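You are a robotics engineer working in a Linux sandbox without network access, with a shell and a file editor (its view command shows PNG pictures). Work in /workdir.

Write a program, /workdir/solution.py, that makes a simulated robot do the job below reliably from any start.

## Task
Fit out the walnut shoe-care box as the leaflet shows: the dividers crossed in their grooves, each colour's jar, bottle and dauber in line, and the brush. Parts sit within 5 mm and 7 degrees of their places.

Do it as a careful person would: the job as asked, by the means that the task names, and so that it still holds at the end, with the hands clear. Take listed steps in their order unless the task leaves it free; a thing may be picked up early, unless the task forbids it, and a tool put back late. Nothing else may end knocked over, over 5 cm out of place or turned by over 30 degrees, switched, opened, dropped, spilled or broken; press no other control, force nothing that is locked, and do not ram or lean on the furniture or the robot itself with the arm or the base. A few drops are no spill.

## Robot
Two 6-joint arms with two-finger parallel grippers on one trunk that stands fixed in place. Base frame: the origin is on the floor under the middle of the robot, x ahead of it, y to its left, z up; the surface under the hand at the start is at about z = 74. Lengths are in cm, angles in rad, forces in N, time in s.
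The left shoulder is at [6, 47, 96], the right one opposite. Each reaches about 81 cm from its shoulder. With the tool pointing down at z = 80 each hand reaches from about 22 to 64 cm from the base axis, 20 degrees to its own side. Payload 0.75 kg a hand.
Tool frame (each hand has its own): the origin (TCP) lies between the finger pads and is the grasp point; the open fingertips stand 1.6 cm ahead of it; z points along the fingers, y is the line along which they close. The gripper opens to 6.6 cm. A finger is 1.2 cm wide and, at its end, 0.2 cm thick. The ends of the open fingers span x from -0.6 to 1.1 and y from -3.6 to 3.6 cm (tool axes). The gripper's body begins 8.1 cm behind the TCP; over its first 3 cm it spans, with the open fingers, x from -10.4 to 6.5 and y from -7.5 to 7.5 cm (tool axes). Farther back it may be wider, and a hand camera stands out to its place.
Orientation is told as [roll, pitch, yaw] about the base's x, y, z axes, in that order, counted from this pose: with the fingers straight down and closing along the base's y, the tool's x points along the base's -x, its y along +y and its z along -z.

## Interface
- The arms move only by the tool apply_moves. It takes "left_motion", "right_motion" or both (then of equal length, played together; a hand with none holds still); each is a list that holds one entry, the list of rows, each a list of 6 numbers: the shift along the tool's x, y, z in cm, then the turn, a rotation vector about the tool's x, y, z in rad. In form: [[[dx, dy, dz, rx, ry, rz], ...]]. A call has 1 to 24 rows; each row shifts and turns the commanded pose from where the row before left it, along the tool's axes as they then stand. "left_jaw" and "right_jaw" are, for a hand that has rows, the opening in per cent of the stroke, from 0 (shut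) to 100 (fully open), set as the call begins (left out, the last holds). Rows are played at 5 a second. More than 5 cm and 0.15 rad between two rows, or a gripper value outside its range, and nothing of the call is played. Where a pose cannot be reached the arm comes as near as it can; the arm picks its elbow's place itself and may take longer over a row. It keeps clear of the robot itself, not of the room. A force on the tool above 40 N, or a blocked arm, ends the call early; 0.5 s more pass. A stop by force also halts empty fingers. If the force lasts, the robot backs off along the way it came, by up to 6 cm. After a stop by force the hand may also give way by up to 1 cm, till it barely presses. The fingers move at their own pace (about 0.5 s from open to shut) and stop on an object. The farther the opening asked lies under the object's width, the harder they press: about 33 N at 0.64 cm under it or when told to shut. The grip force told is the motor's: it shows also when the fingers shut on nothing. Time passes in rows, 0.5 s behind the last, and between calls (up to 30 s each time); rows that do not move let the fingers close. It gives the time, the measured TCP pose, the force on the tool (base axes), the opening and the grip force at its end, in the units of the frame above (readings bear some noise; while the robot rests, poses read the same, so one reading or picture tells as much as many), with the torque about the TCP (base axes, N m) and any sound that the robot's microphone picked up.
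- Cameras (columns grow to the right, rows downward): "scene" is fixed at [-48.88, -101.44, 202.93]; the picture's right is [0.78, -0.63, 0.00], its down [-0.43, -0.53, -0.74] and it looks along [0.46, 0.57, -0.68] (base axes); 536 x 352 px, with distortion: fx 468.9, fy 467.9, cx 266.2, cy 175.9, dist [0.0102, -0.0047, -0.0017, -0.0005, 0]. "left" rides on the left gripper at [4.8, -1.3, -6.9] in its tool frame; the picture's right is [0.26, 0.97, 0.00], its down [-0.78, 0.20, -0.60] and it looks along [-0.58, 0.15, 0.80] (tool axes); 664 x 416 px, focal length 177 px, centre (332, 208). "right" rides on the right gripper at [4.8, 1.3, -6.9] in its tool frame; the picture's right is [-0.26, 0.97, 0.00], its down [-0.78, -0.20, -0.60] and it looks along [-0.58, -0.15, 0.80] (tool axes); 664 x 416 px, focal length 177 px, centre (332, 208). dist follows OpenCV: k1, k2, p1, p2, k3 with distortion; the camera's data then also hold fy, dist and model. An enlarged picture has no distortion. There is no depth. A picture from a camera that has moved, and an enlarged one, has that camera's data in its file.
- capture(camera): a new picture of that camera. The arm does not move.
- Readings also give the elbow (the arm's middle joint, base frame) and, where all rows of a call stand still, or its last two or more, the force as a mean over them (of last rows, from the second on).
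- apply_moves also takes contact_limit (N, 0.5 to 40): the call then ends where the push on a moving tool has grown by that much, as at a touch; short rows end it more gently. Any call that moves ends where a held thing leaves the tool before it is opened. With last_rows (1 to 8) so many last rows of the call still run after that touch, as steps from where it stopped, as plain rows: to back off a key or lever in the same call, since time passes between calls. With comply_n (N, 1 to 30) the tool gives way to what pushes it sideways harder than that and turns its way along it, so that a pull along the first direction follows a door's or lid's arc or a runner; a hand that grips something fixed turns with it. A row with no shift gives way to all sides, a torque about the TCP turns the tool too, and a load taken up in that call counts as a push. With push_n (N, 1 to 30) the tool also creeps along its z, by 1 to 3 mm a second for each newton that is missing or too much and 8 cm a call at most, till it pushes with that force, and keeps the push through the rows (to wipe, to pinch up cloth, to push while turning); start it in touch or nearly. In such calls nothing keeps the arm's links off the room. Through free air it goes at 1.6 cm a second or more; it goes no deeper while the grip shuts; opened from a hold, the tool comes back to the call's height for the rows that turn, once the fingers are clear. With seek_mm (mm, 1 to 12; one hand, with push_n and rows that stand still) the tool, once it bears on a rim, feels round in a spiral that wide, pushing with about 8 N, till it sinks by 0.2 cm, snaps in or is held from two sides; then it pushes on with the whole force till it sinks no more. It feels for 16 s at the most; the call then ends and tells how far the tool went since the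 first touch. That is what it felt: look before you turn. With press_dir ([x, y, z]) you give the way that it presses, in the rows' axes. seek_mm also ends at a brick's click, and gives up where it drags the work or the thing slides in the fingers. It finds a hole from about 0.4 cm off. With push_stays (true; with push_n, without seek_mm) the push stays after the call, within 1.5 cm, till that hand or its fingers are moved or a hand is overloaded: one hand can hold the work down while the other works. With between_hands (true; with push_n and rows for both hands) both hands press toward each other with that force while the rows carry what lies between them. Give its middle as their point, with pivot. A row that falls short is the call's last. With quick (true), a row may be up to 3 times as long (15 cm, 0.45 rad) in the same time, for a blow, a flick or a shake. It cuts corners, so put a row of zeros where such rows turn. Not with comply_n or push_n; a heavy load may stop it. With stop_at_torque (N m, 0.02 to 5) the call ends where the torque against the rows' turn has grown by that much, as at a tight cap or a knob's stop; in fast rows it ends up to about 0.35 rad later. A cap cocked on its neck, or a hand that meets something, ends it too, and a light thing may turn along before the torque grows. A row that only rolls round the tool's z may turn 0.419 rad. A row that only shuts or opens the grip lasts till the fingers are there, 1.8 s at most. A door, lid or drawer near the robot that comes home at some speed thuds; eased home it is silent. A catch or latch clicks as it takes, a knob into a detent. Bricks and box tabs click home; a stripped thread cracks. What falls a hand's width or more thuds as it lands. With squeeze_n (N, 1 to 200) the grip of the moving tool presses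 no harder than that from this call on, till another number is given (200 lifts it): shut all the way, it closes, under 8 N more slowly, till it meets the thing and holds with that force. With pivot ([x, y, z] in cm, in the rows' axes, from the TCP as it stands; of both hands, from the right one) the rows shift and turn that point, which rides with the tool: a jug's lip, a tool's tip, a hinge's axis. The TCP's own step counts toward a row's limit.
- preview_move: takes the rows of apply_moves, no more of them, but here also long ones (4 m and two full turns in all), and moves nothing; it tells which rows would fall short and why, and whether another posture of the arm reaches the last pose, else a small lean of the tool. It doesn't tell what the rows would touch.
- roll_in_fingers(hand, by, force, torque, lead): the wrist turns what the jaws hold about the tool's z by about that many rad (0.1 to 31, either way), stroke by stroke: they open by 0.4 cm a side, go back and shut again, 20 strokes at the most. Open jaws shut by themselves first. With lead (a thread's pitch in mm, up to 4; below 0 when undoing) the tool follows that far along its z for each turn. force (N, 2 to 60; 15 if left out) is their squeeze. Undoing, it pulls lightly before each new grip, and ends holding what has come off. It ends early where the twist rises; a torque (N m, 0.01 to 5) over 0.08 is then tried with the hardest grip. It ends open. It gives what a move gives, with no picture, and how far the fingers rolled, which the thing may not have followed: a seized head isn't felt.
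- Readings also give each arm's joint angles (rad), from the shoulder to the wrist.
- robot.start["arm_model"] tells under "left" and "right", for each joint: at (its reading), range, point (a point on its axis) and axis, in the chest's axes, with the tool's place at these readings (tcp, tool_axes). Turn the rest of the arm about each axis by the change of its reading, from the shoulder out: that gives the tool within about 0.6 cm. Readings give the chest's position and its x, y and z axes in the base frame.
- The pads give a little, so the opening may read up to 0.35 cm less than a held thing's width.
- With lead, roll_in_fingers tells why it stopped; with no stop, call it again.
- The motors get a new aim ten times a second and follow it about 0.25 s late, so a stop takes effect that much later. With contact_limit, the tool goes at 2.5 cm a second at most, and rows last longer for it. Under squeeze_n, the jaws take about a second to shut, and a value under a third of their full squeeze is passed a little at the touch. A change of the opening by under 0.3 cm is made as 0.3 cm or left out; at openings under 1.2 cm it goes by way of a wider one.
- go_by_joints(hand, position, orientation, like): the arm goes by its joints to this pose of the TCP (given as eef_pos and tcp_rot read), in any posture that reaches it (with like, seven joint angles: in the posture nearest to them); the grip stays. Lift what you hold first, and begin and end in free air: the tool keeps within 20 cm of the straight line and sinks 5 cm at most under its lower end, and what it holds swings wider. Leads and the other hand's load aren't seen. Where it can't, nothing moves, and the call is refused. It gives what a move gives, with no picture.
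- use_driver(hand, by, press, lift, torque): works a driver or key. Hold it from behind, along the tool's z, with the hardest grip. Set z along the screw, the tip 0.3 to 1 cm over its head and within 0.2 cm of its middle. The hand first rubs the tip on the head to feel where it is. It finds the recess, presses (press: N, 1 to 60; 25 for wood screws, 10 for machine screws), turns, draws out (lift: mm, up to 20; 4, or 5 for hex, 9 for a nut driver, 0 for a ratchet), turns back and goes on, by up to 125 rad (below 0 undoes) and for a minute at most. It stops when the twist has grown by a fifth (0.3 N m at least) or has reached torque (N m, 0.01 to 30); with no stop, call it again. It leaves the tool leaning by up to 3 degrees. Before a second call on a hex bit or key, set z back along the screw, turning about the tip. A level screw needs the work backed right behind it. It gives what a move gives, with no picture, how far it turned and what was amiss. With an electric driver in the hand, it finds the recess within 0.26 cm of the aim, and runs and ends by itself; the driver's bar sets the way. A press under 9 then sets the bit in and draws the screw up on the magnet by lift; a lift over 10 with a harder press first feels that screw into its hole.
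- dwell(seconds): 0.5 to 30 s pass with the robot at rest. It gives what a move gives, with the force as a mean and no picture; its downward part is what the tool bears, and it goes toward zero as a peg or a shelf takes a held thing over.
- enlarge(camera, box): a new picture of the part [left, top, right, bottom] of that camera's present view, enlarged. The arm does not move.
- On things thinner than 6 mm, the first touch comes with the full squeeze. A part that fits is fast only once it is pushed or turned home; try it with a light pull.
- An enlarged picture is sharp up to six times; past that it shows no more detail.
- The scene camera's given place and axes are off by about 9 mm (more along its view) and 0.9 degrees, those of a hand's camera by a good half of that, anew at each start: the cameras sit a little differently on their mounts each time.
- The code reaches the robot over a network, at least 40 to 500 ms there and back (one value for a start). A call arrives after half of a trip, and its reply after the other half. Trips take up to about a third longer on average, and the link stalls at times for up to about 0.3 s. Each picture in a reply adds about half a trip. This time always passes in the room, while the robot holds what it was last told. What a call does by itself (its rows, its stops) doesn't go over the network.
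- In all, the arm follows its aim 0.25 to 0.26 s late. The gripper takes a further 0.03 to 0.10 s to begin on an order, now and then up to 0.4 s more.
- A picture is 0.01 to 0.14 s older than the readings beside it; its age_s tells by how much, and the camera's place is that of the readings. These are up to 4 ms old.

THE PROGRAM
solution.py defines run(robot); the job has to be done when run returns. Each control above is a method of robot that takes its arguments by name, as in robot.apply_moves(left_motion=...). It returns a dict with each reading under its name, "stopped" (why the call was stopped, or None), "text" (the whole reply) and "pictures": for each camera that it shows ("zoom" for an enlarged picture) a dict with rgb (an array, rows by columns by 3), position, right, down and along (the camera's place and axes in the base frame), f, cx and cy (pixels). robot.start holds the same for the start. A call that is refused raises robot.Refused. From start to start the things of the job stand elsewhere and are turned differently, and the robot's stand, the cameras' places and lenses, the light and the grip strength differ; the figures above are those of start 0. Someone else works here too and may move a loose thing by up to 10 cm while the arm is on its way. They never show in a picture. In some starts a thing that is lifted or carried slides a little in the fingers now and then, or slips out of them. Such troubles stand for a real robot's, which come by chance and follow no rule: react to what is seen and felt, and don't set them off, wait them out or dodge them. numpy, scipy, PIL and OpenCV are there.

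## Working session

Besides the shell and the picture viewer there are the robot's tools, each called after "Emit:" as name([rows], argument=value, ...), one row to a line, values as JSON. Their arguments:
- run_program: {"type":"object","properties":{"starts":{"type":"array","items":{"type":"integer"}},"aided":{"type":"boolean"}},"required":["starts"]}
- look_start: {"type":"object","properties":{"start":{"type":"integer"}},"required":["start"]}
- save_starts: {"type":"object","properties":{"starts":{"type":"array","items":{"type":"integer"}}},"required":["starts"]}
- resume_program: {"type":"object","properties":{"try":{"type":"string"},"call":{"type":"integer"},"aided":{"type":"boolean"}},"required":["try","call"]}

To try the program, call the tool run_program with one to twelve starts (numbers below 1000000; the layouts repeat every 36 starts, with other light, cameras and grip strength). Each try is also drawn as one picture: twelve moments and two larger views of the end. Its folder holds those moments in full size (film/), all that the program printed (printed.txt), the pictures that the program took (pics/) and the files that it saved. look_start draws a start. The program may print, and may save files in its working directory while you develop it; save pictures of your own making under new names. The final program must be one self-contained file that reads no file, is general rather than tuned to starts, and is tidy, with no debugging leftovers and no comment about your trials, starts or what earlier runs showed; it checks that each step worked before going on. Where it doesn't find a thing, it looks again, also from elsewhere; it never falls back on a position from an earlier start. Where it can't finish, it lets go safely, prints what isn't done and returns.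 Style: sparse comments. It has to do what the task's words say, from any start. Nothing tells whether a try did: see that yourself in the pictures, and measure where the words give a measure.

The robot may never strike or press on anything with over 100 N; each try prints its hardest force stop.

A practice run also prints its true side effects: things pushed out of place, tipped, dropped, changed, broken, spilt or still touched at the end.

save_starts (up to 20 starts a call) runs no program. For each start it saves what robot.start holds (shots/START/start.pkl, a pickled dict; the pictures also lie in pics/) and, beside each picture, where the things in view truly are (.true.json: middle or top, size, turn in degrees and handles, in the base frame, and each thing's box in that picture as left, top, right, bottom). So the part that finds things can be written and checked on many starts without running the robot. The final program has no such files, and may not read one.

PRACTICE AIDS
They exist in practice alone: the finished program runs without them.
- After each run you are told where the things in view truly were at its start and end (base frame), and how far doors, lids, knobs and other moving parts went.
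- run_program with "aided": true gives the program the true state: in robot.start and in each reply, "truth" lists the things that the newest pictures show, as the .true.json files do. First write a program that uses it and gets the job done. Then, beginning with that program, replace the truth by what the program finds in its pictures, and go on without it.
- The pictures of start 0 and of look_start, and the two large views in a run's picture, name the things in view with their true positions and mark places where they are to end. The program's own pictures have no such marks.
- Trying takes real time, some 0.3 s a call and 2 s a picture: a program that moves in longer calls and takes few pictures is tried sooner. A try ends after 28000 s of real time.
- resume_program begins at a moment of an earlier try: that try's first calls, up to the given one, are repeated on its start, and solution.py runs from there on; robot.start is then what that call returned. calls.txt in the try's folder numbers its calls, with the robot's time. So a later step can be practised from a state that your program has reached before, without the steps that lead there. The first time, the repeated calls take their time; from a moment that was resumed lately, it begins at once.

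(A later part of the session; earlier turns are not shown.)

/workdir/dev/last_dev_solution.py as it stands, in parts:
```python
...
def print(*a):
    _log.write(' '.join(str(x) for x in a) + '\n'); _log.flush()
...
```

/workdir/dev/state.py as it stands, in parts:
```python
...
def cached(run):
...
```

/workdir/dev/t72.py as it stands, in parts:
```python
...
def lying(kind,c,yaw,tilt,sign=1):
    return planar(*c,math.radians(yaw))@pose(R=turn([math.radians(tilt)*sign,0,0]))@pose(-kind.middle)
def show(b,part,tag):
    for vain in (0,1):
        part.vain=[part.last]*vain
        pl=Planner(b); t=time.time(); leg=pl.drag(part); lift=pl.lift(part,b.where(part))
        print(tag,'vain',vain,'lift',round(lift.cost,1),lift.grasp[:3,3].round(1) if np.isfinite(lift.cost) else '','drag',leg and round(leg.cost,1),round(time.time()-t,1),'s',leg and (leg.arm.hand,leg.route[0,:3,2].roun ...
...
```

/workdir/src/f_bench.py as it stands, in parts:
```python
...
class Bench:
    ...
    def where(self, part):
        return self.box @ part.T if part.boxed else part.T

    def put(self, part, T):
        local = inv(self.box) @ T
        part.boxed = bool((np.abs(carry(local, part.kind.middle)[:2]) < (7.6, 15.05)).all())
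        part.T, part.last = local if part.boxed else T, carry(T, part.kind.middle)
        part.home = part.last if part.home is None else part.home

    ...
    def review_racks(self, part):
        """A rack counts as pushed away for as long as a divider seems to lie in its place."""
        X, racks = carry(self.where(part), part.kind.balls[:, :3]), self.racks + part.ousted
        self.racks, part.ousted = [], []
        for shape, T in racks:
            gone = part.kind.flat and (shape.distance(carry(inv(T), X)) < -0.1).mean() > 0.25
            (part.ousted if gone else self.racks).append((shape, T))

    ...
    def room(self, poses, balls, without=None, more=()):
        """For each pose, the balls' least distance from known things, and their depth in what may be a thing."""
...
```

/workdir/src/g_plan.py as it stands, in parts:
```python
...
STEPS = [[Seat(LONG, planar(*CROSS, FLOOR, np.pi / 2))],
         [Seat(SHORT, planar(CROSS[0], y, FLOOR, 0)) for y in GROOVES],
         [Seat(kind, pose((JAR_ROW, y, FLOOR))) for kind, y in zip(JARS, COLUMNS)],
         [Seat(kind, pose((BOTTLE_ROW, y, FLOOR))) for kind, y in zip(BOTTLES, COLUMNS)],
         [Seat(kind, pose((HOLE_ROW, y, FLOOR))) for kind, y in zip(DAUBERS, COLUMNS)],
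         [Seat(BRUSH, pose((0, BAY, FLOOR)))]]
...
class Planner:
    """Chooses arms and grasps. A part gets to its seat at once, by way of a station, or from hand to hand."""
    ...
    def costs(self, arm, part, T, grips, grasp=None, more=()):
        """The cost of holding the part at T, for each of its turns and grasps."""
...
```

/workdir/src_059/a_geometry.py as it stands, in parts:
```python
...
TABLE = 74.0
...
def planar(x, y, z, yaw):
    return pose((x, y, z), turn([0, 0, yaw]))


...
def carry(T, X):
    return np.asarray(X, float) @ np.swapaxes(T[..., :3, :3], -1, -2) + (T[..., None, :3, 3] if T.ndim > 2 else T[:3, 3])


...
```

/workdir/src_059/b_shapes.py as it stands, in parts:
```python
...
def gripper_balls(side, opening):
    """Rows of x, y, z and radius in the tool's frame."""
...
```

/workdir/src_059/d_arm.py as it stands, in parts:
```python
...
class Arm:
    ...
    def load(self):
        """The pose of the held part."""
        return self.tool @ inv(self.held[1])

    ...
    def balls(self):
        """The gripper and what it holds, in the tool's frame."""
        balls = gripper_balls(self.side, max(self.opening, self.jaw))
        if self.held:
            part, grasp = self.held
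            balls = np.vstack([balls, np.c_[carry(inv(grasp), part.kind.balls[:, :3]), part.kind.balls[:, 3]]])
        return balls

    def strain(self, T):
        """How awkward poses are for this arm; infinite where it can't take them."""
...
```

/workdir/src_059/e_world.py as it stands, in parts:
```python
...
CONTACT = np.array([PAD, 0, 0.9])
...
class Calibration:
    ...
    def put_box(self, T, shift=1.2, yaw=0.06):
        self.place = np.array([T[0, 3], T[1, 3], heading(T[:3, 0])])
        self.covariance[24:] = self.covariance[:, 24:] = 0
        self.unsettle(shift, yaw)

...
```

Emit:
run_program(starts=[2426,2430,2431,2432], aided=true)

```text
start 2426: the program ran to its end; ended at 784 s after 304 calls; force stops 0; side effects: none; picture: runs/061_start2426/film.png
truly, at the start (base frame, cm): walnut shoe-care box middle [42.2, -8.4, 76.2], turned 91.0 degrees; long divider middle [28.7, -5.6, 76.5], turned -88.0 degrees; short divider middle [28.6, -29.7, 76.5], turned 5.0 degrees; short divider middle [29.0, -33.9, 76.5], turned 5.0 degrees; short divider middle [29.3, -38.1, 76.5], turned 5.0 degrees; black polish jar middle [47.3, 11.7, 76.6], turned -103.0 degrees; black tint bottle middle [45.8, 20.2, 78.2], turned -97.0 degrees; black dauber middle [59.5, -40.1, 79.8], turned -98.0 degrees; brown polish jar middle [27.0, 10.8, 76.6], turned -174.0 degrees; brown tint bottle middle [53.4, 20.5, 78.2], turned -31.0 degrees; brown dauber middle [51.2, -39.0, 79.8], turned -98.0 degrees; red polish jar middle [56.1, -17.5, 76.6], turned 23.0 degrees; red tint bottle middle [27.0, 22.7, 78.2], turned 155.0 degrees; red dauber middle [47.0, -38.4, 79.8], turned -98.0 degrees; blue polish jar middle [34.9, 15.1, 76.6], turned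 -52.0 degrees; blue tint bottle middle [54.7, 5.1, 78.2], turned 70.0 degrees
truly, at the end (base frame, cm): walnut shoe-care box middle [42.2, -8.3, 76.2], turned 92.0 degrees; long divider middle [43.3, -11.1, 76.7], turned -89.0 degrees; short divider middle [43.2, -5.3, 76.7], turned -178.0 degrees; short divider middle [43.5, -16.8, 76.7], turned 1.0 degrees; short divider middle [43.3, -11.1, 76.7], turned 1.0 degrees; black polish jar middle [47.3, 11.7, 76.6], turned -103.0 degrees; black tint bottle middle [45.8, 20.2, 78.2], turned -97.0 degrees; black dauber middle [59.5, -40.1, 79.8], turned -98.0 degrees; brown polish jar middle [27.0, 10.8, 76.6], turned -174.0 degrees; brown tint bottle middle [53.4, 20.5, 78.2], turned -31.0 degrees; brown dauber middle [51.2, -39.0, 79.8], turned -98.0 degrees; red polish jar middle [56.1, -17.5, 76.6], turned 23.0 degrees; red tint bottle middle [27.0, 22.7, 78.2], turned 155.0 degrees; red dauber middle [47.0, -38.4, 79.8], turned -98.0 degrees; blue polish jar middle [34.9, 15.1, 76.6], turned -52.0 degrees; blue tint bottle middle [54.7, 5.1, 78.2], turned 70.0 degrees

start 2430: the program ran to its end; ended at 550 s after 230 calls; force stops 0; side effects: none; picture: runs/061_start2430/film.png
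truly, at the start (base frame, cm): walnut shoe-care box middle [49.0, -5.0, 76.2], turned -90.0 degrees; long divider middle [35.4, 0.1, 76.5], turned -97.0 degrees; short divider middle [32.9, -27.0, 76.5], turned 24.0 degrees; short divider middle [34.6, -30.8, 76.5], turned 24.0 degrees; short divider middle [36.2, -34.7, 76.5], turned 24.0 degrees; black polish jar middle [33.7, 18.3, 76.6], turned -35.0 degrees; black tint bottle middle [64.2, 33.3, 78.2], turned 79.0 degrees; black dauber middle [67.6, -34.0, 79.8], turned -82.0 degrees; brown polish jar middle [46.3, 30.6, 76.6], turned 20.0 degrees; brown tint bottle middle [57.2, 29.7, 78.2], turned -77.0 degrees; brown dauber middle [59.3, -35.2, 79.8], turned -82.0 degrees; red polish jar middle [52.6, 16.6, 76.6], turned -150.0 degrees; red tint bottle middle [36.5, 27.4, 78.2], turned 143.0 degrees; red dauber middle [55.1, -35.8, 79.8], turned -82.0 degrees; blue polish jar middle [74.8, 23.6, 76.6], turned -109.0 degrees; blue tint bottle middle [65.5, -2.1, 78.2], turned 10.0 degrees
truly, at the end (base frame, cm): walnut shoe-care box middle [49.0, -4.9, 76.2], turned -90.0 degrees; long divider middle [47.9, -2.2, 76.7], turned -90.0 degrees; short divider middle [47.9, 3.6, 76.7], turned -180.0 degrees; short divider middle [47.9, -8.0, 76.7], turned 0.0 degrees; short divider middle [47.9, -2.1, 76.7], turned -180.0 degrees; black polish jar middle [33.7, 18.3, 76.6], turned -35.0 degrees; black tint bottle middle [64.2, 33.3, 78.2], turned 79.0 degrees; black dauber middle [67.6, -34.0, 79.8], turned -82.0 degrees; brown polish jar middle [46.3, 30.6, 76.6], turned 20.0 degrees; brown tint bottle middle [57.2, 29.7, 78.2], turned -77.0 degrees; brown dauber middle [59.3, -35.2, 79.8], turned -82.0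 degrees; red tint bottle middle [36.5, 27.4, 78.2], turned 143.0 degrees; red dauber middle [55.1, -35.8, 79.8], turned -82.0 degrees; blue polish jar middle [74.8, 23.6, 76.6], turned -109.0 degrees; blue tint bottle middle [65.5, -2.1, 78.2], turned 10.0 degrees; blue dauber middle [63.4, -34.6, 79.8], turned -82.0 degrees

start 2431: the program ran to its end; ended at 794 s after 335 calls; force stops 0; side effects: none; picture: runs/061_start2431/film.png
truly, at the start (base frame, cm): walnut shoe-care box middle [48.5, 4.7, 76.2], turned -90.0 degrees; long divider middle [31.6, 4.6, 76.5], turned -99.0 degrees; short divider middle [35.1, -14.7, 76.5], turned 5.0 degrees; short divider middle [35.5, -18.9, 76.5], turned 5.0 degrees; short divider middle [35.9, -23.1, 76.5], turned 5.0 degrees; black polish jar middle [51.8, 29.4, 76.6], turned -114.0 degrees; black tint bottle middle [60.6, 26.8, 78.2], turned 64.0 degrees; black dauber middle [58.4, -23.1, 79.8], turned -90.0 degrees; brown polish jar middle [29.0, 28.9, 76.6], turned 44.0 degrees; brown tint bottle middle [40.3, 37.4, 78.2], turned -107.0 degrees; brown dauber middle [50.0, -23.1, 79.8], turned -90.0 degrees; red polish jar middle [61.9, 46.0, 76.6], turned 116.0 degrees; red tint bottle middle [69.7, 36.7, 78.2], turned 111.0 degrees; red dauber middle [45.8, -23.1, 79.8], turned -90.0 degrees; blue polish jar middle [37.7, 28.2, 76.6], turned -46.0 degrees; blue tint bottle middle [60.9, 4.6, 78.2], turned -128.0 degrees
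truly, at the end (base frame, cm): walnut shoe-care box middle [49.1, 4.4, 76.2], turned -90.0 degrees; long divider middle [48.0, 7.2, 76.7], turned -91.0 degrees; short divider middle [48.0, 7.2, 76.7], turned 0.0 degrees; short divider middle [47.9, 1.4, 76.7], turned 0.0 degrees; short divider middle [48.0, 13.0, 76.7], turned 180.0 degrees; black polish jar middle [51.8, 29.4, 76.6], turned -114.0 degrees; black tint bottle middle [60.6, 26.8, 78.2], turned 64.0 degrees; black dauber middle [58.4, -23.1, 79.8], turned -90.0 degrees; brown polish jar middle [29.0, 28.9, 76.6], turned 44.0 degrees; brown tint bottle middle [40.3, 37.4, 78.2], turned -107.0 degrees; brown dauber middle [50.0, -23.1, 79.8], turned -90.0 degrees; red polish jar middle [61.9, 46.0, 76.6], turned 116.0 degrees; red tint bottle middle [69.7, 36.7, 78.2], turned 111.0 degrees; red dauber middle [45.8, -23.1, 79.8], turned -90.0 degrees; blue polish jar middle [37.7, 28.2, 76.6], turned -46.0 degrees; blue tint bottle middle [60.9, 4.6, 78.2], turned -128.0 degrees

start 2432: the program ran to its end; ended at 1607 s after 556 calls; force stops 4, the hardest at 48 N; side effects: none; picture: runs/061_start2432/film.png
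truly, at the start (base frame, cm): walnut shoe-care box middle [41.9, -10.2, 76.2], turned -88.0 degrees; long divider middle [28.3, -14.6, 76.5], turned -99.0 degrees; short divider middle [27.8, -31.1, 76.5], turned 3.0 degrees; short divider middle [28.0, -35.3, 76.5], turned 3.0 degrees; short divider middle [28.3, -39.5, 76.5], turned 3.0 degrees; black polish jar middle [55.3, 1.6, 76.6], turned -28.0 degrees; black tint bottle middle [26.1, 34.5, 78.2], turned -133.0 degrees; black dauber middle [53.0, -39.0, 79.8], turned -99.0 degrees; brown polish jar middle [28.5, 9.9, 76.6], turned 164.0 degrees; brown tint bottle middle [55.4, -7.9, 78.2], turned -142.0 degrees; brown dauber middle [44.8, -37.7, 79.8], turned -99.0 degrees; red polish jar middle [55.5, 19.2, 76.6], turned -129.0 degrees; red tint bottle middle [34.8, 20.4, 78.2], turned -63.0 degrees; red dauber middle [40.6, -37.0, 79.8], turned -99.0 degrees; blue polish jar middle [40.0, 10.2, 76.6], turned -57.0 degrees; blue tint bottle middle [54.9, 27.5, 78.2], turned -100.0 degrees
truly, at the end (base frame, cm): walnut shoe-care box middle [42.7, -10.3, 76.2], turned -88.0 degrees; long divider middle [41.5, -7.6, 76.7], turned -87.0 degrees; short divider middle [28.3, -32.1, 75.8], turned 2.0 degrees; short divider middle [41.8, -13.4, 76.7], turned 2.0 degrees; short divider middle [41.5, -7.6, 76.7], turned 3.0 degrees; black polish jar middle [55.3, 1.6, 76.6], turned -28.0 degrees; black dauber middle [53.0, -39.0, 79.8], turned -99.0 degrees; brown polish jar middle [28.3, 10.3, 76.6], turned 164.0 degrees; brown tint bottle middle [55.4, -7.9, 78.2], turned -142.0 degrees; brown dauber middle [44.8, -37.7, 79.8], turned -99.0 degrees; red tint bottle middle [34.8, 20.4, 78.2], turned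 -63.0 degrees; red dauber middle [40.6, -37.0, 79.8], turned -99.0 degrees; blue polish jar middle [40.0, 10.2, 76.6], turned -57.0 degrees; blue dauber middle [48.9, -38.3, 79.8], turned -99.0 degrees; buffing brush middle [50.5, -30.5, 76.5], turned -93.0 degrees; yellow leather sample middle [32.8, -48.5, 75.8], turned -90.0 degrees
```

```bash
cd /workdir && for d in runs/061_*; do echo == $d; grep -E "DROP|MISHAP|drag |find .* 28|Not in|ABANDON|Error|UNSEAT" $d/log.txt | cut -c1-120; done
```

```text
== runs/061_start2426
   find short divider 1 1.5 0 [ 28.54 -30.24  76.31   0.     0.     1.  ]
DROP long divider 0.0 [31.4 -6.2 79.4]
MISHAP dropped opening 3.99 [30.7 -3.1 81.1]
   find long divider 28 1.56 0 [32.74 -6.52 74.62 -0.    0.97  0.25]
  drag long divider right cost 22.5 [32.7 -6.6 74.7] [-4.1  2.9  0. ] 5 True
   find long divider 28 1.74 0 [29.03 -3.85 74.64  0.01 -0.97  0.24]
MISHAP the fingers missed the long divider opening 0.0 [29.3  5.2 76.7]
  drag long divider right cost 20.9 [29.7 -4.1 74.3] [ -0.8 -11.    0. ] 12 False
   find long divider 28 2.01 0 [ 29.25 -14.49  74.26   0.    -1.    -0.01]
DROP short divider 0.0 [ 28.7 -30.8  78.8]
MISHAP dropped opening 3.99 [ 31.9 -29.9  80.8]
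   find short divider 28 2.15 0 [ 28.02 -25.71  74.16   0.    -1.    -0.01]
  drag short divider right cost 15.1 [ 28.1 -25.6  74.2] [0.8 2.1 0. ] 3 False
   find short divider 28 2.07 0 [ 29.15 -23.93  74.35  -0.01   1.     0.01]
Not in place: black jar, brown jar, red jar, blue jar, black bottle, brown bottle, red bottle, blue bottle, black dauber
== runs/061_start2430
DROP long divider 0.1 [37.8 -0.7 79.2]
MISHAP dropped opening 3.99 [38.2 -3.6 81.1]
   find long divider 28 1.58 0 [39.35 -0.98 74.82  0.01  0.99 -0.17]
  drag long divider right cost 13.9 [39.4 -1.  74.8] [-6.  -2.9  0. ] 7 True
   find long divider 28 1.85 0 [33.67 -3.63 74.85 -0.02 -0.99 -0.14]
DROP short divider 0.1 [ 32.3 -26.5  79. ]
MISHAP dropped opening 3.99 [ 29.7 -27.   80.9]
   find short divider 28 1.84 0 [ 32.35 -27.    76.49   0.     0.     1.  ]
Not in place: black jar, brown jar, red jar, blue jar, black bottle, brown bottle, red bottle, blue bottle, black dauber
== runs/061_start2431
   find blue jar 1 1.77 0 [37.57 28.29 76.73  0.    0.    1.  ]
DROP long divider 0.1 [37.5  9.1 77. ]
MISHAP dropped opening 3.78 [38.1 11.7 79.2]
   find long divider 28 2.11 0 [37.38  9.44 74.42  0.   -1.   -0.01]
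MISHAP the fingers missed the long divider opening 0.0 [38.3  5.5 76.4]
  drag long divider left cost 17.3 [38.9  8.8 73.7] [-1. -4.  0.] 5 False
   find long divider 28 2.11 0 [38.29  2.53 74.52  0.    1.   -0.02]
  drag long divider left cost 17.8 [38.8  2.3 74.3] [-1. 10.  0.] 11 False
   find long divider 28 2.09 0 [37.49 11.74 74.38 -0.   -1.   -0.02]
MISHAP the box isn't where it was opening 6.56 [37.4 21.4 80. ]
DROP short divider 0.3 [38.8  2.7 78. ]
MISHAP dropped opening 3.85 [39.5 -0.5 79.9]
   find short divider 28 1.98 0 [37.59  1.56 74.32  0.   -1.   -0.02]
MISHAP the fingers missed the short divider opening 0.0 [36.6  6.  76.6]
  drag short divider left cost 14.5 [38.2  1.4 74.3] [-0.6 -2.1  0. ] 3 False
   find short divider 28 2.05 0 [38.08 -0.47 74.39  0.02  1.   -0.01]
  drag short divider left cost 13.5 [38.1 -0.5 74.3] [-2. -2.  0.] 3 False
   find short divider 28 1.93 0 [36.82 -2.33 74.35 -0.01 -1.   -0.01]
Not in place: black jar, brown jar, red jar, blue jar, black bottle, brown bottle, red bottle, blue bottle, black dauber
== runs/061_start2432
   find long divider 1 1.68 0 [ 28.36 -14.92  76.5    0.     0.     1.  ]
   find short divider 1 1.64 0 [ 28.11 -39.89  76.42   0.     0.     1.  ]
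DROP long divider 0.1 [ 29.6 -15.4  79.1]
MISHAP dropped opening 3.99 [ 30.1 -18.   81. ]
   find long divider 28 1.66 0 [ 30.99 -15.66  75.01   0.     0.93  -0.37]
MISHAP the fingers missed the long divider opening 0.0 [ 30.1 -26.7  76.7]
   find long divider 28 1.62 0 [ 31.02 -15.66  74.94   0.01   0.94  -0.35]
  drag long divider right cost 20.3 [ 31.  -15.6  74.9] [-2.1 -0.7  0. ] 3 True
   find long divider 28 1.72 0 [ 29.08 -16.2   75.22  -0.01  -0.85  -0.52]
  drag long divider right cost 26.8 [ 29.1 -16.2  75.1] [1.4 2.9 0. ] 4 True
   find long divider 28 1.83 0 [ 29.09 -14.59  74.8    0.     0.95  -0.3 ]
MISHAP the fingers missed the long divider opening 0.0 [ 28.1 -24.9  76.9]
  drag long divider right cost 27.7 [ 30.1 -14.6  74.4] [1.4 9.9 0. ] 11 True
   find long divider 28 2.11 0 [31.33 -4.54 74.46  0.   -1.   -0.02]
  drag long divider right cost 16.3 [31.5 -4.3 74.4] [-3.   0.2  0. ] 4 True
   find long divider 28 1.91 0 [29.78 -3.91 74.47 -0.    1.   -0.02]
MISHAP the fingers missed the long divider opening 0.0 [ 28.9 -12.8  76.5]
MISHAP the fingers missed the long divider opening 0.0 [ 31.7 -13.8  76.9]
   find long divider 28 1.86 0 [30.5  -3.71 74.57  0.    1.   -0.01]
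MISHAP the fingers missed the long divider opening 0.0 [31.5 -6.9 76.6]
MISHAP the box isn't where it was opening 6.59 [31.   5.9 80.1]
   find long divider 28 1.68 0 [31.2  -3.77 74.31  0.    1.   -0.02]
MISHAP the fingers missed the long divider opening 0.0 [31.7 -7.8 76.6]
MISHAP the fingers missed the long divider opening 0.0 [31.7 -7.5 76.4]
   find long divider 28 1.45 0 [33.03 -3.57 74.29  0.   -1.    0.02]
MISHAP the fingers missed the long divider opening 0.0 [32.6  5.6 76.4]
DROP short divider 0.1 [ 27.7 -34.   78.9]
MISHAP dropped opening 3.99 [ 30.9 -33.2  80.8]
   find short divider 28 1.61 0 [ 27.5  -32.86  75.71   0.01   0.81   0.59]
  drag short divider right cost 24.2 [ 27.6 -32.9  75.8] [4.  1.2 0. ] 5 True
MISHAP stopped in row 7 (right hand): the force on the tool passed its limit at 42 N (the readings are from after the st
   find short divider 28 0.91 0 [ 28.29 -32.69  74.96   0.     1.    -0.01]
   find short divider 28 1.04 0 [ 26.18 -50.5   74.93   0.09  -1.    -0.02]
   find short divider 28 1.57 0 [ 27.45 -32.94  75.76   0.     0.86   0.52]
MISHAP stopped in row 6 (right hand): the force on the tool passed its limit at 40 N (the readings are from after the st
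   find short divider 28 0.95 0 [ 26.91 -16.6   74.13   0.02   1.    -0.01]
   find short divider 28 1.53 0 [ 27.65 -32.81  75.82   0.01   0.82   0.57]
MISHAP stopped in row 6 (right hand): the force on the tool passed its limit at 42 N (the readings are from after the st
MISHAP the fingers missed the short divider opening 0.0 [ 23.2 -33.5  77.7]
   find short divider 28 0.96 0 [ 26.96 -16.7   74.37   0.01   1.     0.03]
   find short divider 28 0.93 0 [ 26.97 -16.86  74.5    0.     1.    -0.02]
   find short divider 28 1.2 0 [ 28.12 -32.46  75.8    0.01   0.83   0.56]
MISHAP a pose is out of reach opening 6.59 [ 12.4 -29.2  87.2]
MISHAP a pose is out of reach opening 6.59 [ 12.7 -31.9  87.2]
   find short divider 28 0.94 0 [ 26.34 -50.43  75.65  -0.1   -0.8   -0.6 ]
   find short divider 28 0.91 0 [ 26.98 -17.01  74.53  -0.01   1.     0.  ]
   find short divider 28 1.16 0 [ 26.19 -51.11  74.26   0.03  -1.     0.01]
MISHAP stopped in row 5 (right hand): the force on the tool passed its limit at 48 N (the readings are from after the st
   find short divider 28 0.9 0 [ 26.06 -62.83  73.86   0.    -1.    -0.01]
   find short divider 28 1.05 0 [ 26.1  -62.39  74.24  -0.04  -1.     0.01]
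   find short divider 28 0.91 0 [ 49.43 -53.41  74.62   0.    -1.    -0.05]
   find short divider 28 0.88 0 [ 49.31 -53.32  74.76  -0.06  -1.    -0.01]
   find short divider 28 0.9 0 [ 49.28 -53.32  74.78  -0.06  -1.    -0.02]
MISHAP the fingers missed the short divider opening 0.0 [ 51.2 -52.7  77.4]
Not in place: short divider, black jar, brown jar, red jar, blue jar, black bottle, brown bottle, red bottle, blue bottl
```

```bash
cd /workdir && awk '/DROP short/{f=1} f' runs/061_start2432/log.txt | grep -v "box fit" | grep -E -B7 -A1 "STOP" | cut -c1-170 | head -50; cat dev/t75.py; sed -n 60,131p src/e_world.py
```

```text
   work 2.3 -0.3 left -0.0 [ 0.003 -0.08   0.003  0.001  0.001 -0.002]
   [call 418 picture 90]
  placed short divider [ 0.05  0.04  0.05 -0.    0.01 -0.  ]
   true before [('long ', [41.5, -7.6, 76.7], -87.0, 0), ('short', [27.8, -32.6, 75.8], 3.0, 60), ('short', [41.8, -13.4, 76.7], 2.0, 0), ('short', [41.5, -7.6, 76.7], 3.
   [call 421 picture 91]
  confirm short divider right score 0.61 off [ 0.09  0.02  0.1   0.01 -0.    0.01]
  drag short divider right cost 24.2 [ 27.6 -32.9  75.8] [4.  1.2 0. ] 5 True
   STOP 424 stopped in row 7 (right hand): the force on the tool passed its limit at 42 N (the readings are from after the stop); the commanded pose is now the measured o
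Recovering: stopped in row 7 (right hand): the force on the tool passed its limit at 42 N (the readings are from after the stop).
--
   [call 437 picture 95]
   find short divider 28 1.04 0 [ 26.18 -50.5   74.93   0.09  -1.    -0.02]
   [call 440 picture 96]
   find short divider 28 1.57 0 [ 27.45 -32.94  75.76   0.     0.86   0.52]
  pick short divider right lean 20 cost 13.5  spare
   [call 443 picture 97]
  confirm short divider right score 0.72 off [ 0.07 -0.   -0.01 -0.01  0.01  0.  ]
   STOP 447 stopped in row 6 (right hand): the force on the tool passed its limit at 40 N (the readings are from after the stop); the commanded pose is now the measured o
Recovering: stopped in row 6 (right hand): the force on the tool passed its limit at 40 N (the readings are from after the stop).
--
   [call 458 picture 100]
   find short divider 28 0.95 0 [ 26.91 -16.6   74.13   0.02   1.    -0.01]
   [call 460 picture 101]
   find short divider 28 1.53 0 [ 27.65 -32.81  75.82   0.01   0.82   0.57]
  pick short divider right lean -10 cost 14.0  spare
   [call 462 picture 102]
  confirm short divider right score 0.63 off [ 0.15  0.02 -0.02 -0.03 -0.    0.  ]
   STOP 466 stopped in row 6 (right hand): the force on the tool passed its limit at 42 N (the readings are from after the stop); the commanded pose is now the measured o
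Recovering: stopped in row 6 (right hand): the force on the tool passed its limit at 42 N (the readings are from after the stop).
--
   [call 507 picture 112]
   find short divider 28 0.91 0 [ 26.98 -17.01  74.53  -0.01   1.     0.  ]
   [call 509 picture 113]
   find short divider 28 1.16 0 [ 26.19 -51.11  74.26   0.03  -1.     0.01]
  pick short divider right lean 30 cost 17.3  spare
   [call 512 picture 114]
  confirm short divider right score 0.46 off [ 0.01 -0.13 -0.39 -0.03 -0.    0.  ]
   STOP 514 stopped in row 5 (right hand): the force on the tool passed its limit at 48 N (the readings are from after the stop); the commanded pose is now the measured o
Recovering: stopped in row 5 (right hand): the force on the tool passed its limit at 48 N (the readings are from after the stop).
from state import *
P=pictures(sys.argv[1]); ims=[]
for k in map(int,sys.argv[2:]):
    print(k,P[k-1][0],[(t['name'][:5],t['centre'],t['yaw'],t['tilt']) for t in P[k-1][3] if 'divider' in t['name']])
    im=cv2.imdecode(P[k-1][1]['rgb'],1)[:330,60:604,::-1].copy(); cv2.putText(im,str(k),(5,20),0,.7,(0,255,255),2); ims.append(im)
ims+=[ims[0]*0]*(-len(ims)%3)
cv2.imwrite('/workdir/view/a.png',np.vstack([np.hstack(ims[i:i+3]) for i in range(0,len(ims),3)]))
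    def __init__(self, name, shape, probes, bulk, size, grips, spare, base=0.0, rack=None, sure=1.3):
        self.name, self.shape, self.probes, self.bulk, self.size = name, shape, probes, bulk, np.array(size)
        self.grips, self.spare, self.rack, self.sure = Grips(shape, *grips), Grips(shape, *spare), rack, sure
        self.round, self.flat = size[0] == size[1], size[1] < 1
        self.middle = np.array([0, 0, size[2] / 2])
        r = size[1] / 2
        self.balls = np.array([(x, 0, z, r) for x in np.linspace(r - size[0] / 2, size[0] / 2 - r, 1 if self.round else 9)
                               for z in np.linspace(r, size[2] - r, 4 if self.round else 2)])
        self.turns = np.array([planar(0, 0, 0, a) for a in np.arange(0, 2 * np.pi, np.pi / (12 if self.round else 1))])
        tilts = grid([0], (0, 0.5, 1.0, np.pi / 2)) if self.round else grid((0, 0.75, np.pi / 2), (0, -3 / size[0], 3 / size[0]))
        self.rests = [Rest(self, 0, 0, base)] + [Rest(self, roll, pitch, height) for roll, pitch in tilts for height in (0, FLOOR, RIM)]


LEANS = np.radians(np.r_[-64:-40:4, -40:40:8, 40:65:4])
SIDELONG = np.radians([-120, -105, -90, -75, -60, 60, 75, 90, 105, 120])
ACROSS = grid((-np.pi / 2, np.pi / 2), np.radians(np.arange(-40, 41, 10)))
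BOX, GRIPPER = box_shape(), gripper_shape()
BOX_PROBES = [("felt", 0.3, grid((-3.5, -1, 1.5), (-5, 0, 5, 10), [1]) + grid((-4, 0, 4), [-11.9], [1])),
              ("walnut", 0.7, grid((-7.1, 5.2, 7.1), np.arange(-8, 15, 3.1), [4]) + grid((-5, -1, 3), (-14.6, -9, 14.6), [4])),
              ("walnut", -0.3, grid((-9.5, 9.5), (-10, 0, 10), [4.5]) + grid((-4, 4), (-17, 17), [4.5]))]


def divider(long):
    half = 11.65 if long else 5.85
    xs = [x for x in np.arange(0.7 - half, half - 0.5, (half - 0.7) / (7 if long else 4)) if not long or abs((x + 2.9) % 5.8 - 2.9) > 0.6]
    ends = (-half - 1, half + 1)
    probes = [("pine top", 1, grid(xs, [0], [3.4])), ("pine top", -0.8, grid(xs, (-0.9, 0.9), [3.4])), ("pine top", -0.2, grid(ends, [0], [3.4]))]
    bulk = [("pine", 1, grid(xs, [0], (0.7, 2.7))), ("pine", -0.6, grid(xs, [0], (-0.9, 4.3))), ("pine", -0.3, grid(ends, [0], (0.7, 2.7)))]
    grips = 0.6, grid((-8.7, -2.9, 2.9, 8.7) if long else (-2.9, 2.9), [2.75], [0], LEANS, [0.7]), np.pi, 1.7, 0.7
    spots = (-10.8, -9.5, -3.5, 3.5, 9.5, 10.8) if long else (-5.2, -3.5, -1.3, 1.3, 3.5, 5.2)
    ways = [(x + np.sign(lean) / 2, 1.7, cant, lean, 0.2 - abs(math.tan(lean)) / 2) for x in spots for cant, lean in ACROSS]
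    spare = 3.4, ways, np.pi, 1.0, 0.72
    rack = stand((0, 1.2 * half + 2.8, 4.9, 0.8), (-0.6 * half, 2.5, 2.0, 2.0), (0.6 * half, 2.5, 2.0, 2.0))
    return Kind("long divider" if long else "short divider", divider_shape(long), probes, bulk, (2 * half, 0.6, 3.4), grips, spare, 0.8, rack, 1.2)


def jar(c):
    probes = [(c + " top", 0.7, ring(1.5, 5.3) + ring(0.6, 5.3, 3)), (c + " top", -0.7, ring(3, 5.3)), (c, 0.3, ring(1.2, 3.8))]
    bulk = [(c, 0.8, ring(1.3, 3.8) + ring(1.3, 4.8)), (c, 0.2, ring(1.3, 0.5)), (c, -0.7, ring(3.3, 4.6) + ring(1, 6.7))]
    grips, spare = (4.1, grid([0], [4.75], [0], LEANS, [0.7])), (4.6, grid([0], [1.3], [0], SIDELONG, [0.7]))
    return Kind(c + " jar", jar_shape(c), probes, bulk, (4.6, 4.6, 5.3), grips, spare)


def bottle(c):
    probes = [("white top", 0.6, ring(0.7, 8.4)), ("white top", -0.6, ring(1.9, 8.4)), (c, 0.6, ring(1.8, 4.8)), (c, -0.3, ring(3.8, 4))]
    bulk = [("white", 0.4, ring(0.5, 7.7)), ("white", -0.3, ring(2.1, 7.7)), (c, 0.7, ring(1.2, 5.0) + ring(1.2, 0.5, 3)), (c, -0.4, ring(3.5, 5))]
    grips, spare = (2.3, grid([0], [7.45], [0], LEANS, [0.7])), (4.5, grid([0], [3.0], [0], SIDELONG, [0.7]))
    return Kind(c + " bottle", bottle_shape(c), probes, bulk, (4.5, 4.5, 8.4), grips, spare, sure=1.25)


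def dauber(c):
    m, band = c.replace("black", "dark"), ("brass", 0.3, [(0, 0, 7.7)])
    probes = [(m, 0.7, ring(0.6, 9.6)), (m, 0.4, grid([0], [0], (4.4, 5.2, 6, 6.8))), band, (m, -1, ring(1.7, 5.2) + ring(2, 9.6))]
    bulk = [(m, 0.4, ring(0.5, 9.3)), (m, 0.5, grid([0], [0], np.arange(1, 7))), band, (m, -1, ring(1.6, 2) + ring(1.6, 5) + ring(2.1, 9.3))]
    grips, spare = (2.1, grid([0], [9.3], [0], LEANS, [0.7]), 0.66), (1.1, grid([0], (2.2, 5.4), [0], SIDELONG, [0.5]))
    return Kind(c + " dauber", dauber_shape(c), probes, bulk, (2.2, 2.2, 10.4), grips, spare, 0.6, stand((0, 4.2, 4.2, 3.0)), 1.1)


def brush():
    xs = np.linspace(-5.2, 5.2, 6)
    beside = grid((-4, 0, 4), (-2.9, 2.9), [4.8]) + grid((-7.4, 7.4), (-0.8, 0.8), [4.8])
    probes = [("beech top", 1, grid(xs, (-1, 1), [4.8])), ("beech top", -0.8, beside)]
    bulk = [("beech", 0.7, grid(xs, (-1, 1), [4.1])), ("black", 0.3, grid(xs, [0], [1.4])), ("beech", -0.6, beside + grid(xs, [0], [6.2]))]
    spots = -2.5, 0, 2.5
    grips = 4.0, grid(spots, [4.25], [0], LEANS, [0.7]) + grid(spots, [3.95], (-0.55, -0.35, 0.35, 0.55), LEANS, [0.7])
    spare = 5.0, [(x, 2.5, cant, lean, 0.7) for x in (-3, 3) for cant, lean in ACROSS]
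    return Kind("brush", brush_shape(), probes, bulk, (12.8, 4.0, 5.0), grips, spare)


LONG, SHORT, BRUSH = divider(True), divider(False), brush()
JARS, BOTTLES, DAUBERS = ([make(c) for c in COLOURS] for make in (jar, bottle, dauber))
```

```bash
cd /workdir && PYTHONPATH=dev python3 dev/t75.py 061_start2432 91 97 102 112 113 114 2>&1 | cut -c1-200
```

```text
Traceback (most recent call last):
  File "/workdir/dev/t75.py", line 1, in <module>
    from state import *
  File "/workdir/dev/state.py", line 1, in <module>
    from lib import *
  File "/workdir/dev/lib.py", line 4, in <module>
    exec(compile(_src,'/tmp/all.py','exec'))
    ~~~~^^^^^^^^^^^^^^^^^^^^^^^^^^^^^^^^^^^^
  File "/tmp/all.py", line 7, in <module>
    import cv2
ModuleNotFoundError: No module named 'cv2'
```

View /workdir/view/a.png

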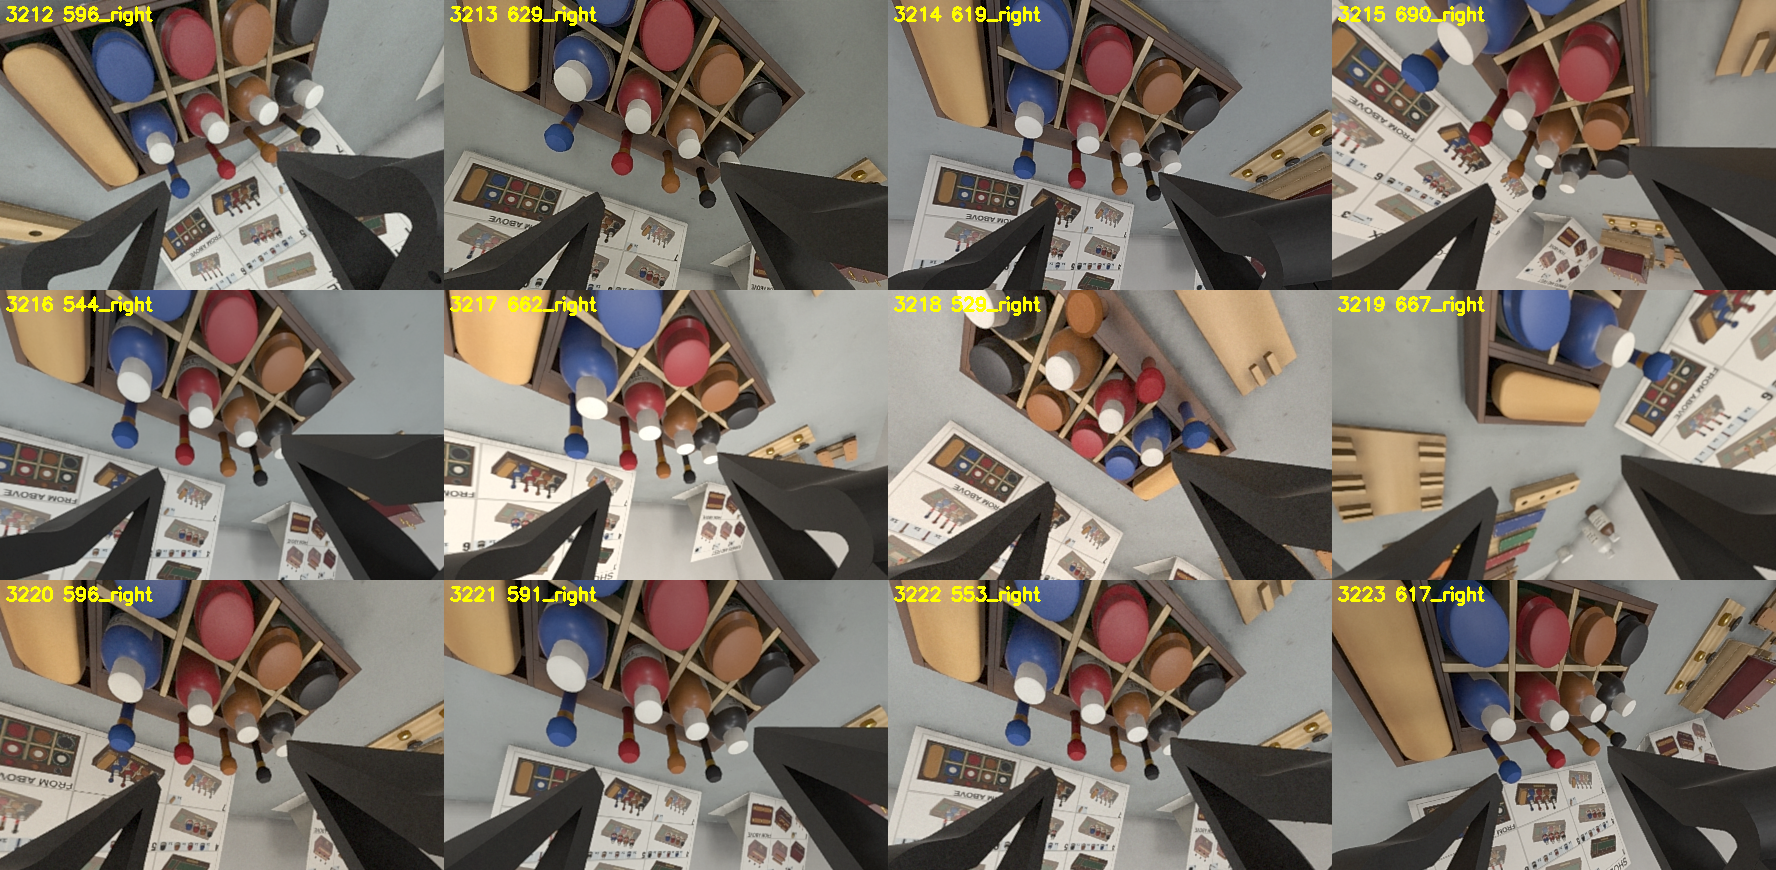

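```bash
cd /workdir && python3 dev/t75.py 061_start2432 91 97 102 112 113 114 2>&1 | cut -c1-120; awk '/DROP short/{f=1} f' runs/061_start2432/log.txt | grep "STOP" | cut -c150-600 | head -2; python3 - <<'E'
import pickle
R=pickle.load(open('/workdir/runs/061_start2432/rec.pkl','rb'))
for n in (422,423,424,445,446,447,464,465,466,513,514):
    name,k,r=R['calls'][n-1]; print(n,name,r['right_eef_pos'],r['right_tcp_rot'],r['right_ft_force'],r['right_opening'],r['right_elbow'],bool(r['stopped']))
E
```

```text
91 right [('long ', [41.5, -7.6, 76.7], -87.0, 0), ('short', [27.8, -32.6, 75.8], 3.0, 60), ('short', [41.8, -13.4, 76.7
97 right [('long ', [41.5, -7.6, 76.7], -87.0, 0), ('short', [27.7, -32.6, 75.8], 4.0, 60), ('short', [41.8, -13.4, 76.7
102 right [('long ', [41.5, -7.6, 76.7], -87.0, 0), ('short', [27.8, -32.5, 75.8], 3.0, 61), ('short', [41.8, -13.4, 76.
112 right [('long ', [41.5, -7.6, 76.7], -87.0, 0), ('short', [28.3, -32.1, 75.8], 2.0, 61), ('short', [41.8, -13.4, 76.
113 right [('long ', [41.5, -7.6, 76.7], -87.0, 0), ('short', [28.3, -32.1, 75.8], 2.0, 61), ('short', [41.8, -13.4, 76.
114 right [('long ', [41.5, -7.6, 76.7], -87.0, 0), ('short', [28.3, -32.1, 75.8], 2.0, 61), ('short', [41.8, -13.4, 76.
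is now the measured one
is now the measured one
422 apply_moves [27.75, -31.61, 78.8] [-0.009, 0.178, 1.643] [0.5, 1.3, 1.8] 5.8 [15.41, -38.71, 123.89] False
423 apply_moves [27.58, -31.8, 78.85] [0.002, 0.187, 1.653] [-1.7, -1.0, -0.7] 5.8 [15.41, -38.71, 123.89] False
424 apply_moves [27.67, -31.64, 78.01] [-0.01, 0.183, 1.656] [0.7, 0.0, 5.9] 5.78 [15.9, -38.11, 123.49] True
445 apply_moves [24.3, -33.53, 78.39] [-0.581, -0.263, -2.876] [-5.9, -4.6, 25.4] 4.18 [20.91, -44.62, 122.6] False
446 apply_moves [24.35, -33.48, 78.35] [-0.585, -0.263, -2.881] [-4.8, -7.7, 36.6] 4.09 [21.0, -44.59, 122.5] False
447 apply_moves [24.37, -33.4, 78.4] [-0.592, -0.264, -2.887] [0.2, -1.4, 13.3] 4.22 [21.0, -44.7, 122.5] True
464 apply_moves [24.59, -33.52, 79.19] [0.587, 0.133, 0.166] [-1.4, -0.1, 0.7] 4.39 [18.39, -45.41, 123.91] False
465 apply_moves [24.85, -33.46, 78.23] [0.602, 0.115, 0.161] [-5.2, -7.2, 35.5] 4.12 [19.78, -45.41, 123.21] False
466 apply_moves [24.97, -33.25, 78.29] [0.609, 0.108, 0.161] [-0.7, -1.9, 13.8] 4.22 [19.79, -45.29, 123.32] True
513 apply_moves [26.46, -47.19, 77.63] [-0.003, -0.497, -1.555] [-2.4, 0.1, 19.0] 4.35 [17.79, -41.58, 123.72] False
514 apply_moves [26.68, -47.21, 77.62] [0.019, -0.503, -1.585] [-2.4, 2.3, 12.4] 4.35 [17.89, -41.51, 123.6] True
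```

View /workdir/view/a.png

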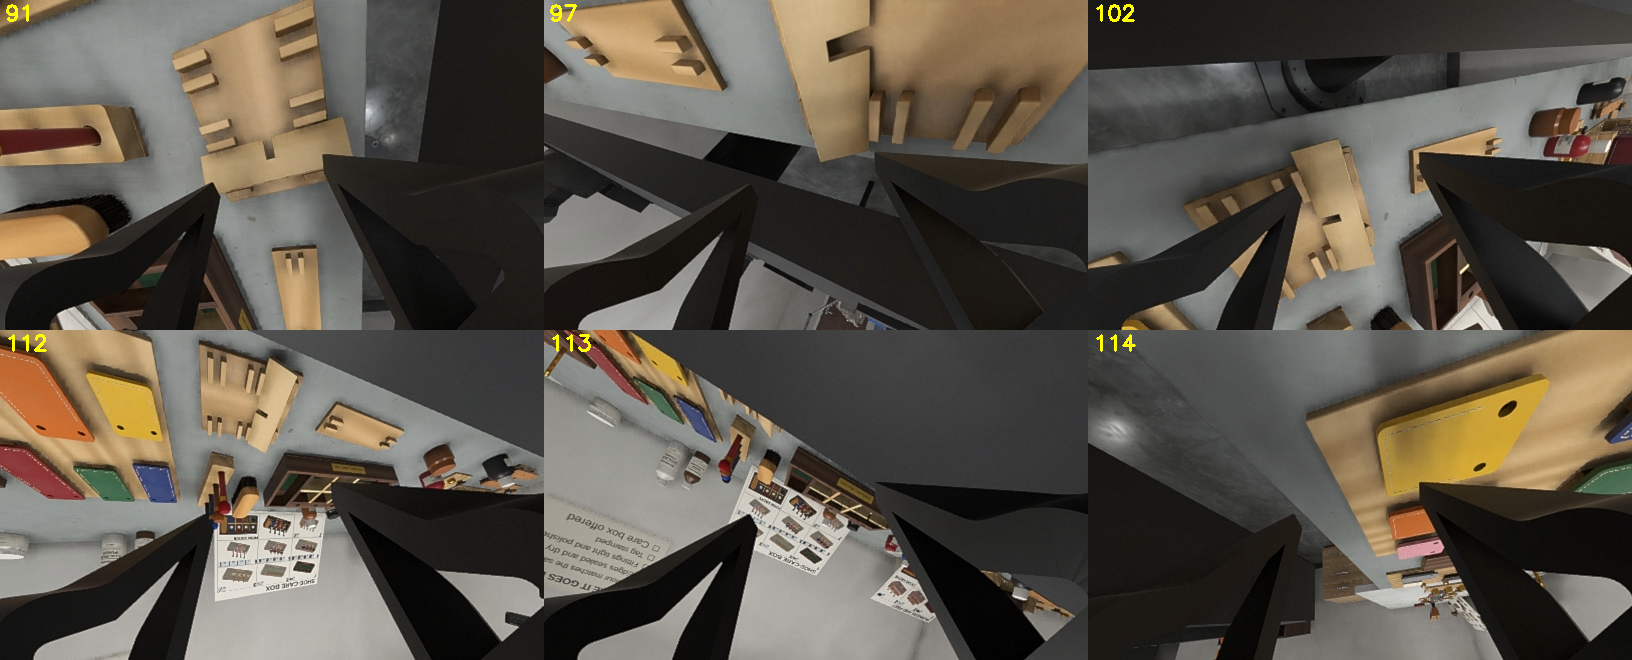

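```bash
cd /workdir && sed -n 1,40p dev/t72.py | cut -c1-200; cat > dev/t92.py <<'E'
from t72 import *
run='061_start2432'; b=cached(run)
b.calibration.put_box(planar(42.7,-10.3,TABLE,math.radians(2)))
b.put(b.parts[0],b.where(STEPS[0][0]))
shorts=sorted(b.parts[1:4],key=lambda p:-p.last[1]); print([p.last.round(2) for p in shorts])
part=shorts[0]
for p,s in zip(shorts[1:],STEPS[1][1:]): b.put(p,b.where(s)); p.seat=s
T=max((lying(part.kind,(27.6,-32.9,75.8),3,57,sign) for sign in (1,-1)),key=lambda T:T[1,2]*np.sign(T[2,2]))
b.put(part,T); print(T.round(2)); b.review_racks(part); print(len(b.racks),len(part.ousted),b.room(part.T[None],part.kind.balls,part)[0])
show(b,part,'  ')
pl=Planner(b); arm=b.arms[1]; kind=part.kind
cost=pl.costs(arm,part,T,kind.spare)+kind.spare.awkward
tools=T@kind.turns[:,None]@kind.spare.poses; balls=gripper_balls(arm.side,kind.spare.gape); balls=balls[balls[:,3]<1.5]; balls[:,3]*=.5
for t in range(2):
  for g in range(len(kind.spare.poses)):
    U=tools[t,g]
    if U[2,2]<-.4: 
        c=carry(U,CONTACT); f=b.room(U[None],balls,part)[0][0]
        if f>-0.3: print(t,g,c.round(1),U[:3,2].round(2),round(f,2),round(cost[t,g],1),round(float(arm.strain(U)),1))
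E
python3 dev/t92.py | head -60
```

```text
from state import *
def lying(kind,c,yaw,tilt,sign=1):
    return planar(*c,math.radians(yaw))@pose(R=turn([math.radians(tilt)*sign,0,0]))@pose(-kind.middle)
def show(b,part,tag):
    for vain in (0,1):
        part.vain=[part.last]*vain
        pl=Planner(b); t=time.time(); leg=pl.drag(part); lift=pl.lift(part,b.where(part))
        print(tag,'vain',vain,'lift',round(lift.cost,1),lift.grasp[:3,3].round(1) if np.isfinite(lift.cost) else '','drag',leg and round(leg.cost,1),round(time.time()-t,1),'s',leg and (leg.arm.hand,le
if __name__=='__main__':
  for run in ('052_start2401','052_start2402','052_start2403','052_start2404','052_start2405'):
    b=cached(run); P=pictures(run); seen=set()
    for _,_,_,truth in P[20:]:
        for t in truth:
            if 'divider' in t['name'] and 45<t['tilt']<135 and t['centre'][2]<76.3:
                key=t['name'][:5]
                if key in seen: continue
                seen.add(key); part=b.parts[0] if 'long' in key else min(b.parts[1:4],key=lambda p:np.linalg.norm(p.last-t['centre']))
                old=part.T
                for sign in (1,-1):
                    b.put(part,lying(part.kind,t['centre'],t['yaw'],t['tilt'],sign))
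                    print(run,key,t['centre'],t['yaw'],t['tilt'],'up',part.T[2,:3].round(2),'box',b.box[:2,3].round(1),round(math.degrees(heading(b.box[:3,0]))),'room',b.room(part.T[None],part.kind.ba
                    if b.room(part.T[None],part.kind.balls,part)[0][0]>-0.5: show(b,part,'   ')
                    if t['tilt']==90: break
                b.put(part,old)
[array([ 27.69, -31.48,  76.5 ]), array([ 27.92, -35.61,  76.59]), array([ 28.13, -39.88,  76.45])]
[[  1.    -0.03  -0.04  27.67]
 [  0.05   0.54   0.84 -34.32]
 [  0.    -0.84   0.54  74.87]
 [  0.     0.     0.     1.  ]]
8 0 [-0.062]
   vain 0 lift inf  drag 20.0 2.2 s ('right', array([ 0.01, -0.2 , -0.98]), array([ 4. , -0.8,  0. ]), 5)
   vain 1 lift inf  drag 20.0 2.2 s ('right', array([ 0.01, -0.2 , -0.98]), array([ 4. , -0.8,  0. ]), 5)
0 12 [ 22.  -33.5  76.3] [-0.2   0.53 -0.83] -0.05 inf inf
0 13 [ 22.4 -33.4  76.2] [-0.03  0.54 -0.84] -0.28 inf inf
0 16 [ 22.5 -33.5  76.4] [ 0.47  0.5  -0.73] -0.24 inf inf
0 17 [ 22.3 -33.6  76.4] [ 0.62  0.45 -0.64] -0.09 inf inf
0 104 [ 33.2 -32.9  76.3] [ 0.15  0.54 -0.83] -0.24 inf 1.0
1 90 [ 22.3 -33.6  76.4] [ 0.62  0.45 -0.64] -0.08 inf inf
1 91 [ 22.5 -33.5  76.4] [ 0.47  0.5  -0.73] -0.23 inf inf
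1 94 [ 22.4 -33.4  76.2] [-0.03  0.54 -0.84] -0.11 inf inf
1 95 [ 22.  -33.5  76.3] [-0.2   0.53 -0.83] 0.11 inf inf
1 96 [ 22.2 -33.5  76.3] [-0.37  0.49 -0.79] -0.15 inf 1.0
```

```bash
cd /workdir && grep -n "@property" -A2 src/d_arm.py | grep -v '^--' | cut -c1-140 | head -40; grep -n "def glide" -A12 src/d_arm.py | cut -c1-160
```

```text
123:    @property
124-    def now(self):
125-        return self.links.solve(self.reading)[0]
127:    @property
128-    def tool(self):
129-        return self.true_pose(self.now)
131:    @property
132-    def load(self):
133-        """The pose of the held part."""
136:    @property
137-    def balls(self):
138-        """The gripper and what it holds, in the tool's frame."""
234:    def glide(self, T, pace=2.0, free=True):
235-        """Moves the tool along a straight line to a true pose."""
236-        here = self.tool
237-        count = 1 + int(np.linalg.norm(T[:3, 3] - here[:3, 3]) / 1.5)
238-        self.follow(self.angles(np.array([between(here, T, (k + 1) / count) for k in range(count)]))[0], pace, free)
239-
240-    def settle(self, T, point, across=0.1, tries=3):
241-        """Trims the level place of a point of the tool, and its heading, without turning the heavy joints back."""
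242-        for _ in range(tries):
243-            d = gap(self.tool @ pose(point), T @ pose(point))
244-            if math.hypot(d[0], d[1]) < across and abs(d[5]) < 0.008:
245-                return
246-            self.follow([self.now + self.nimble(self.now, point) @ d[[0, 1, 5]]])
```

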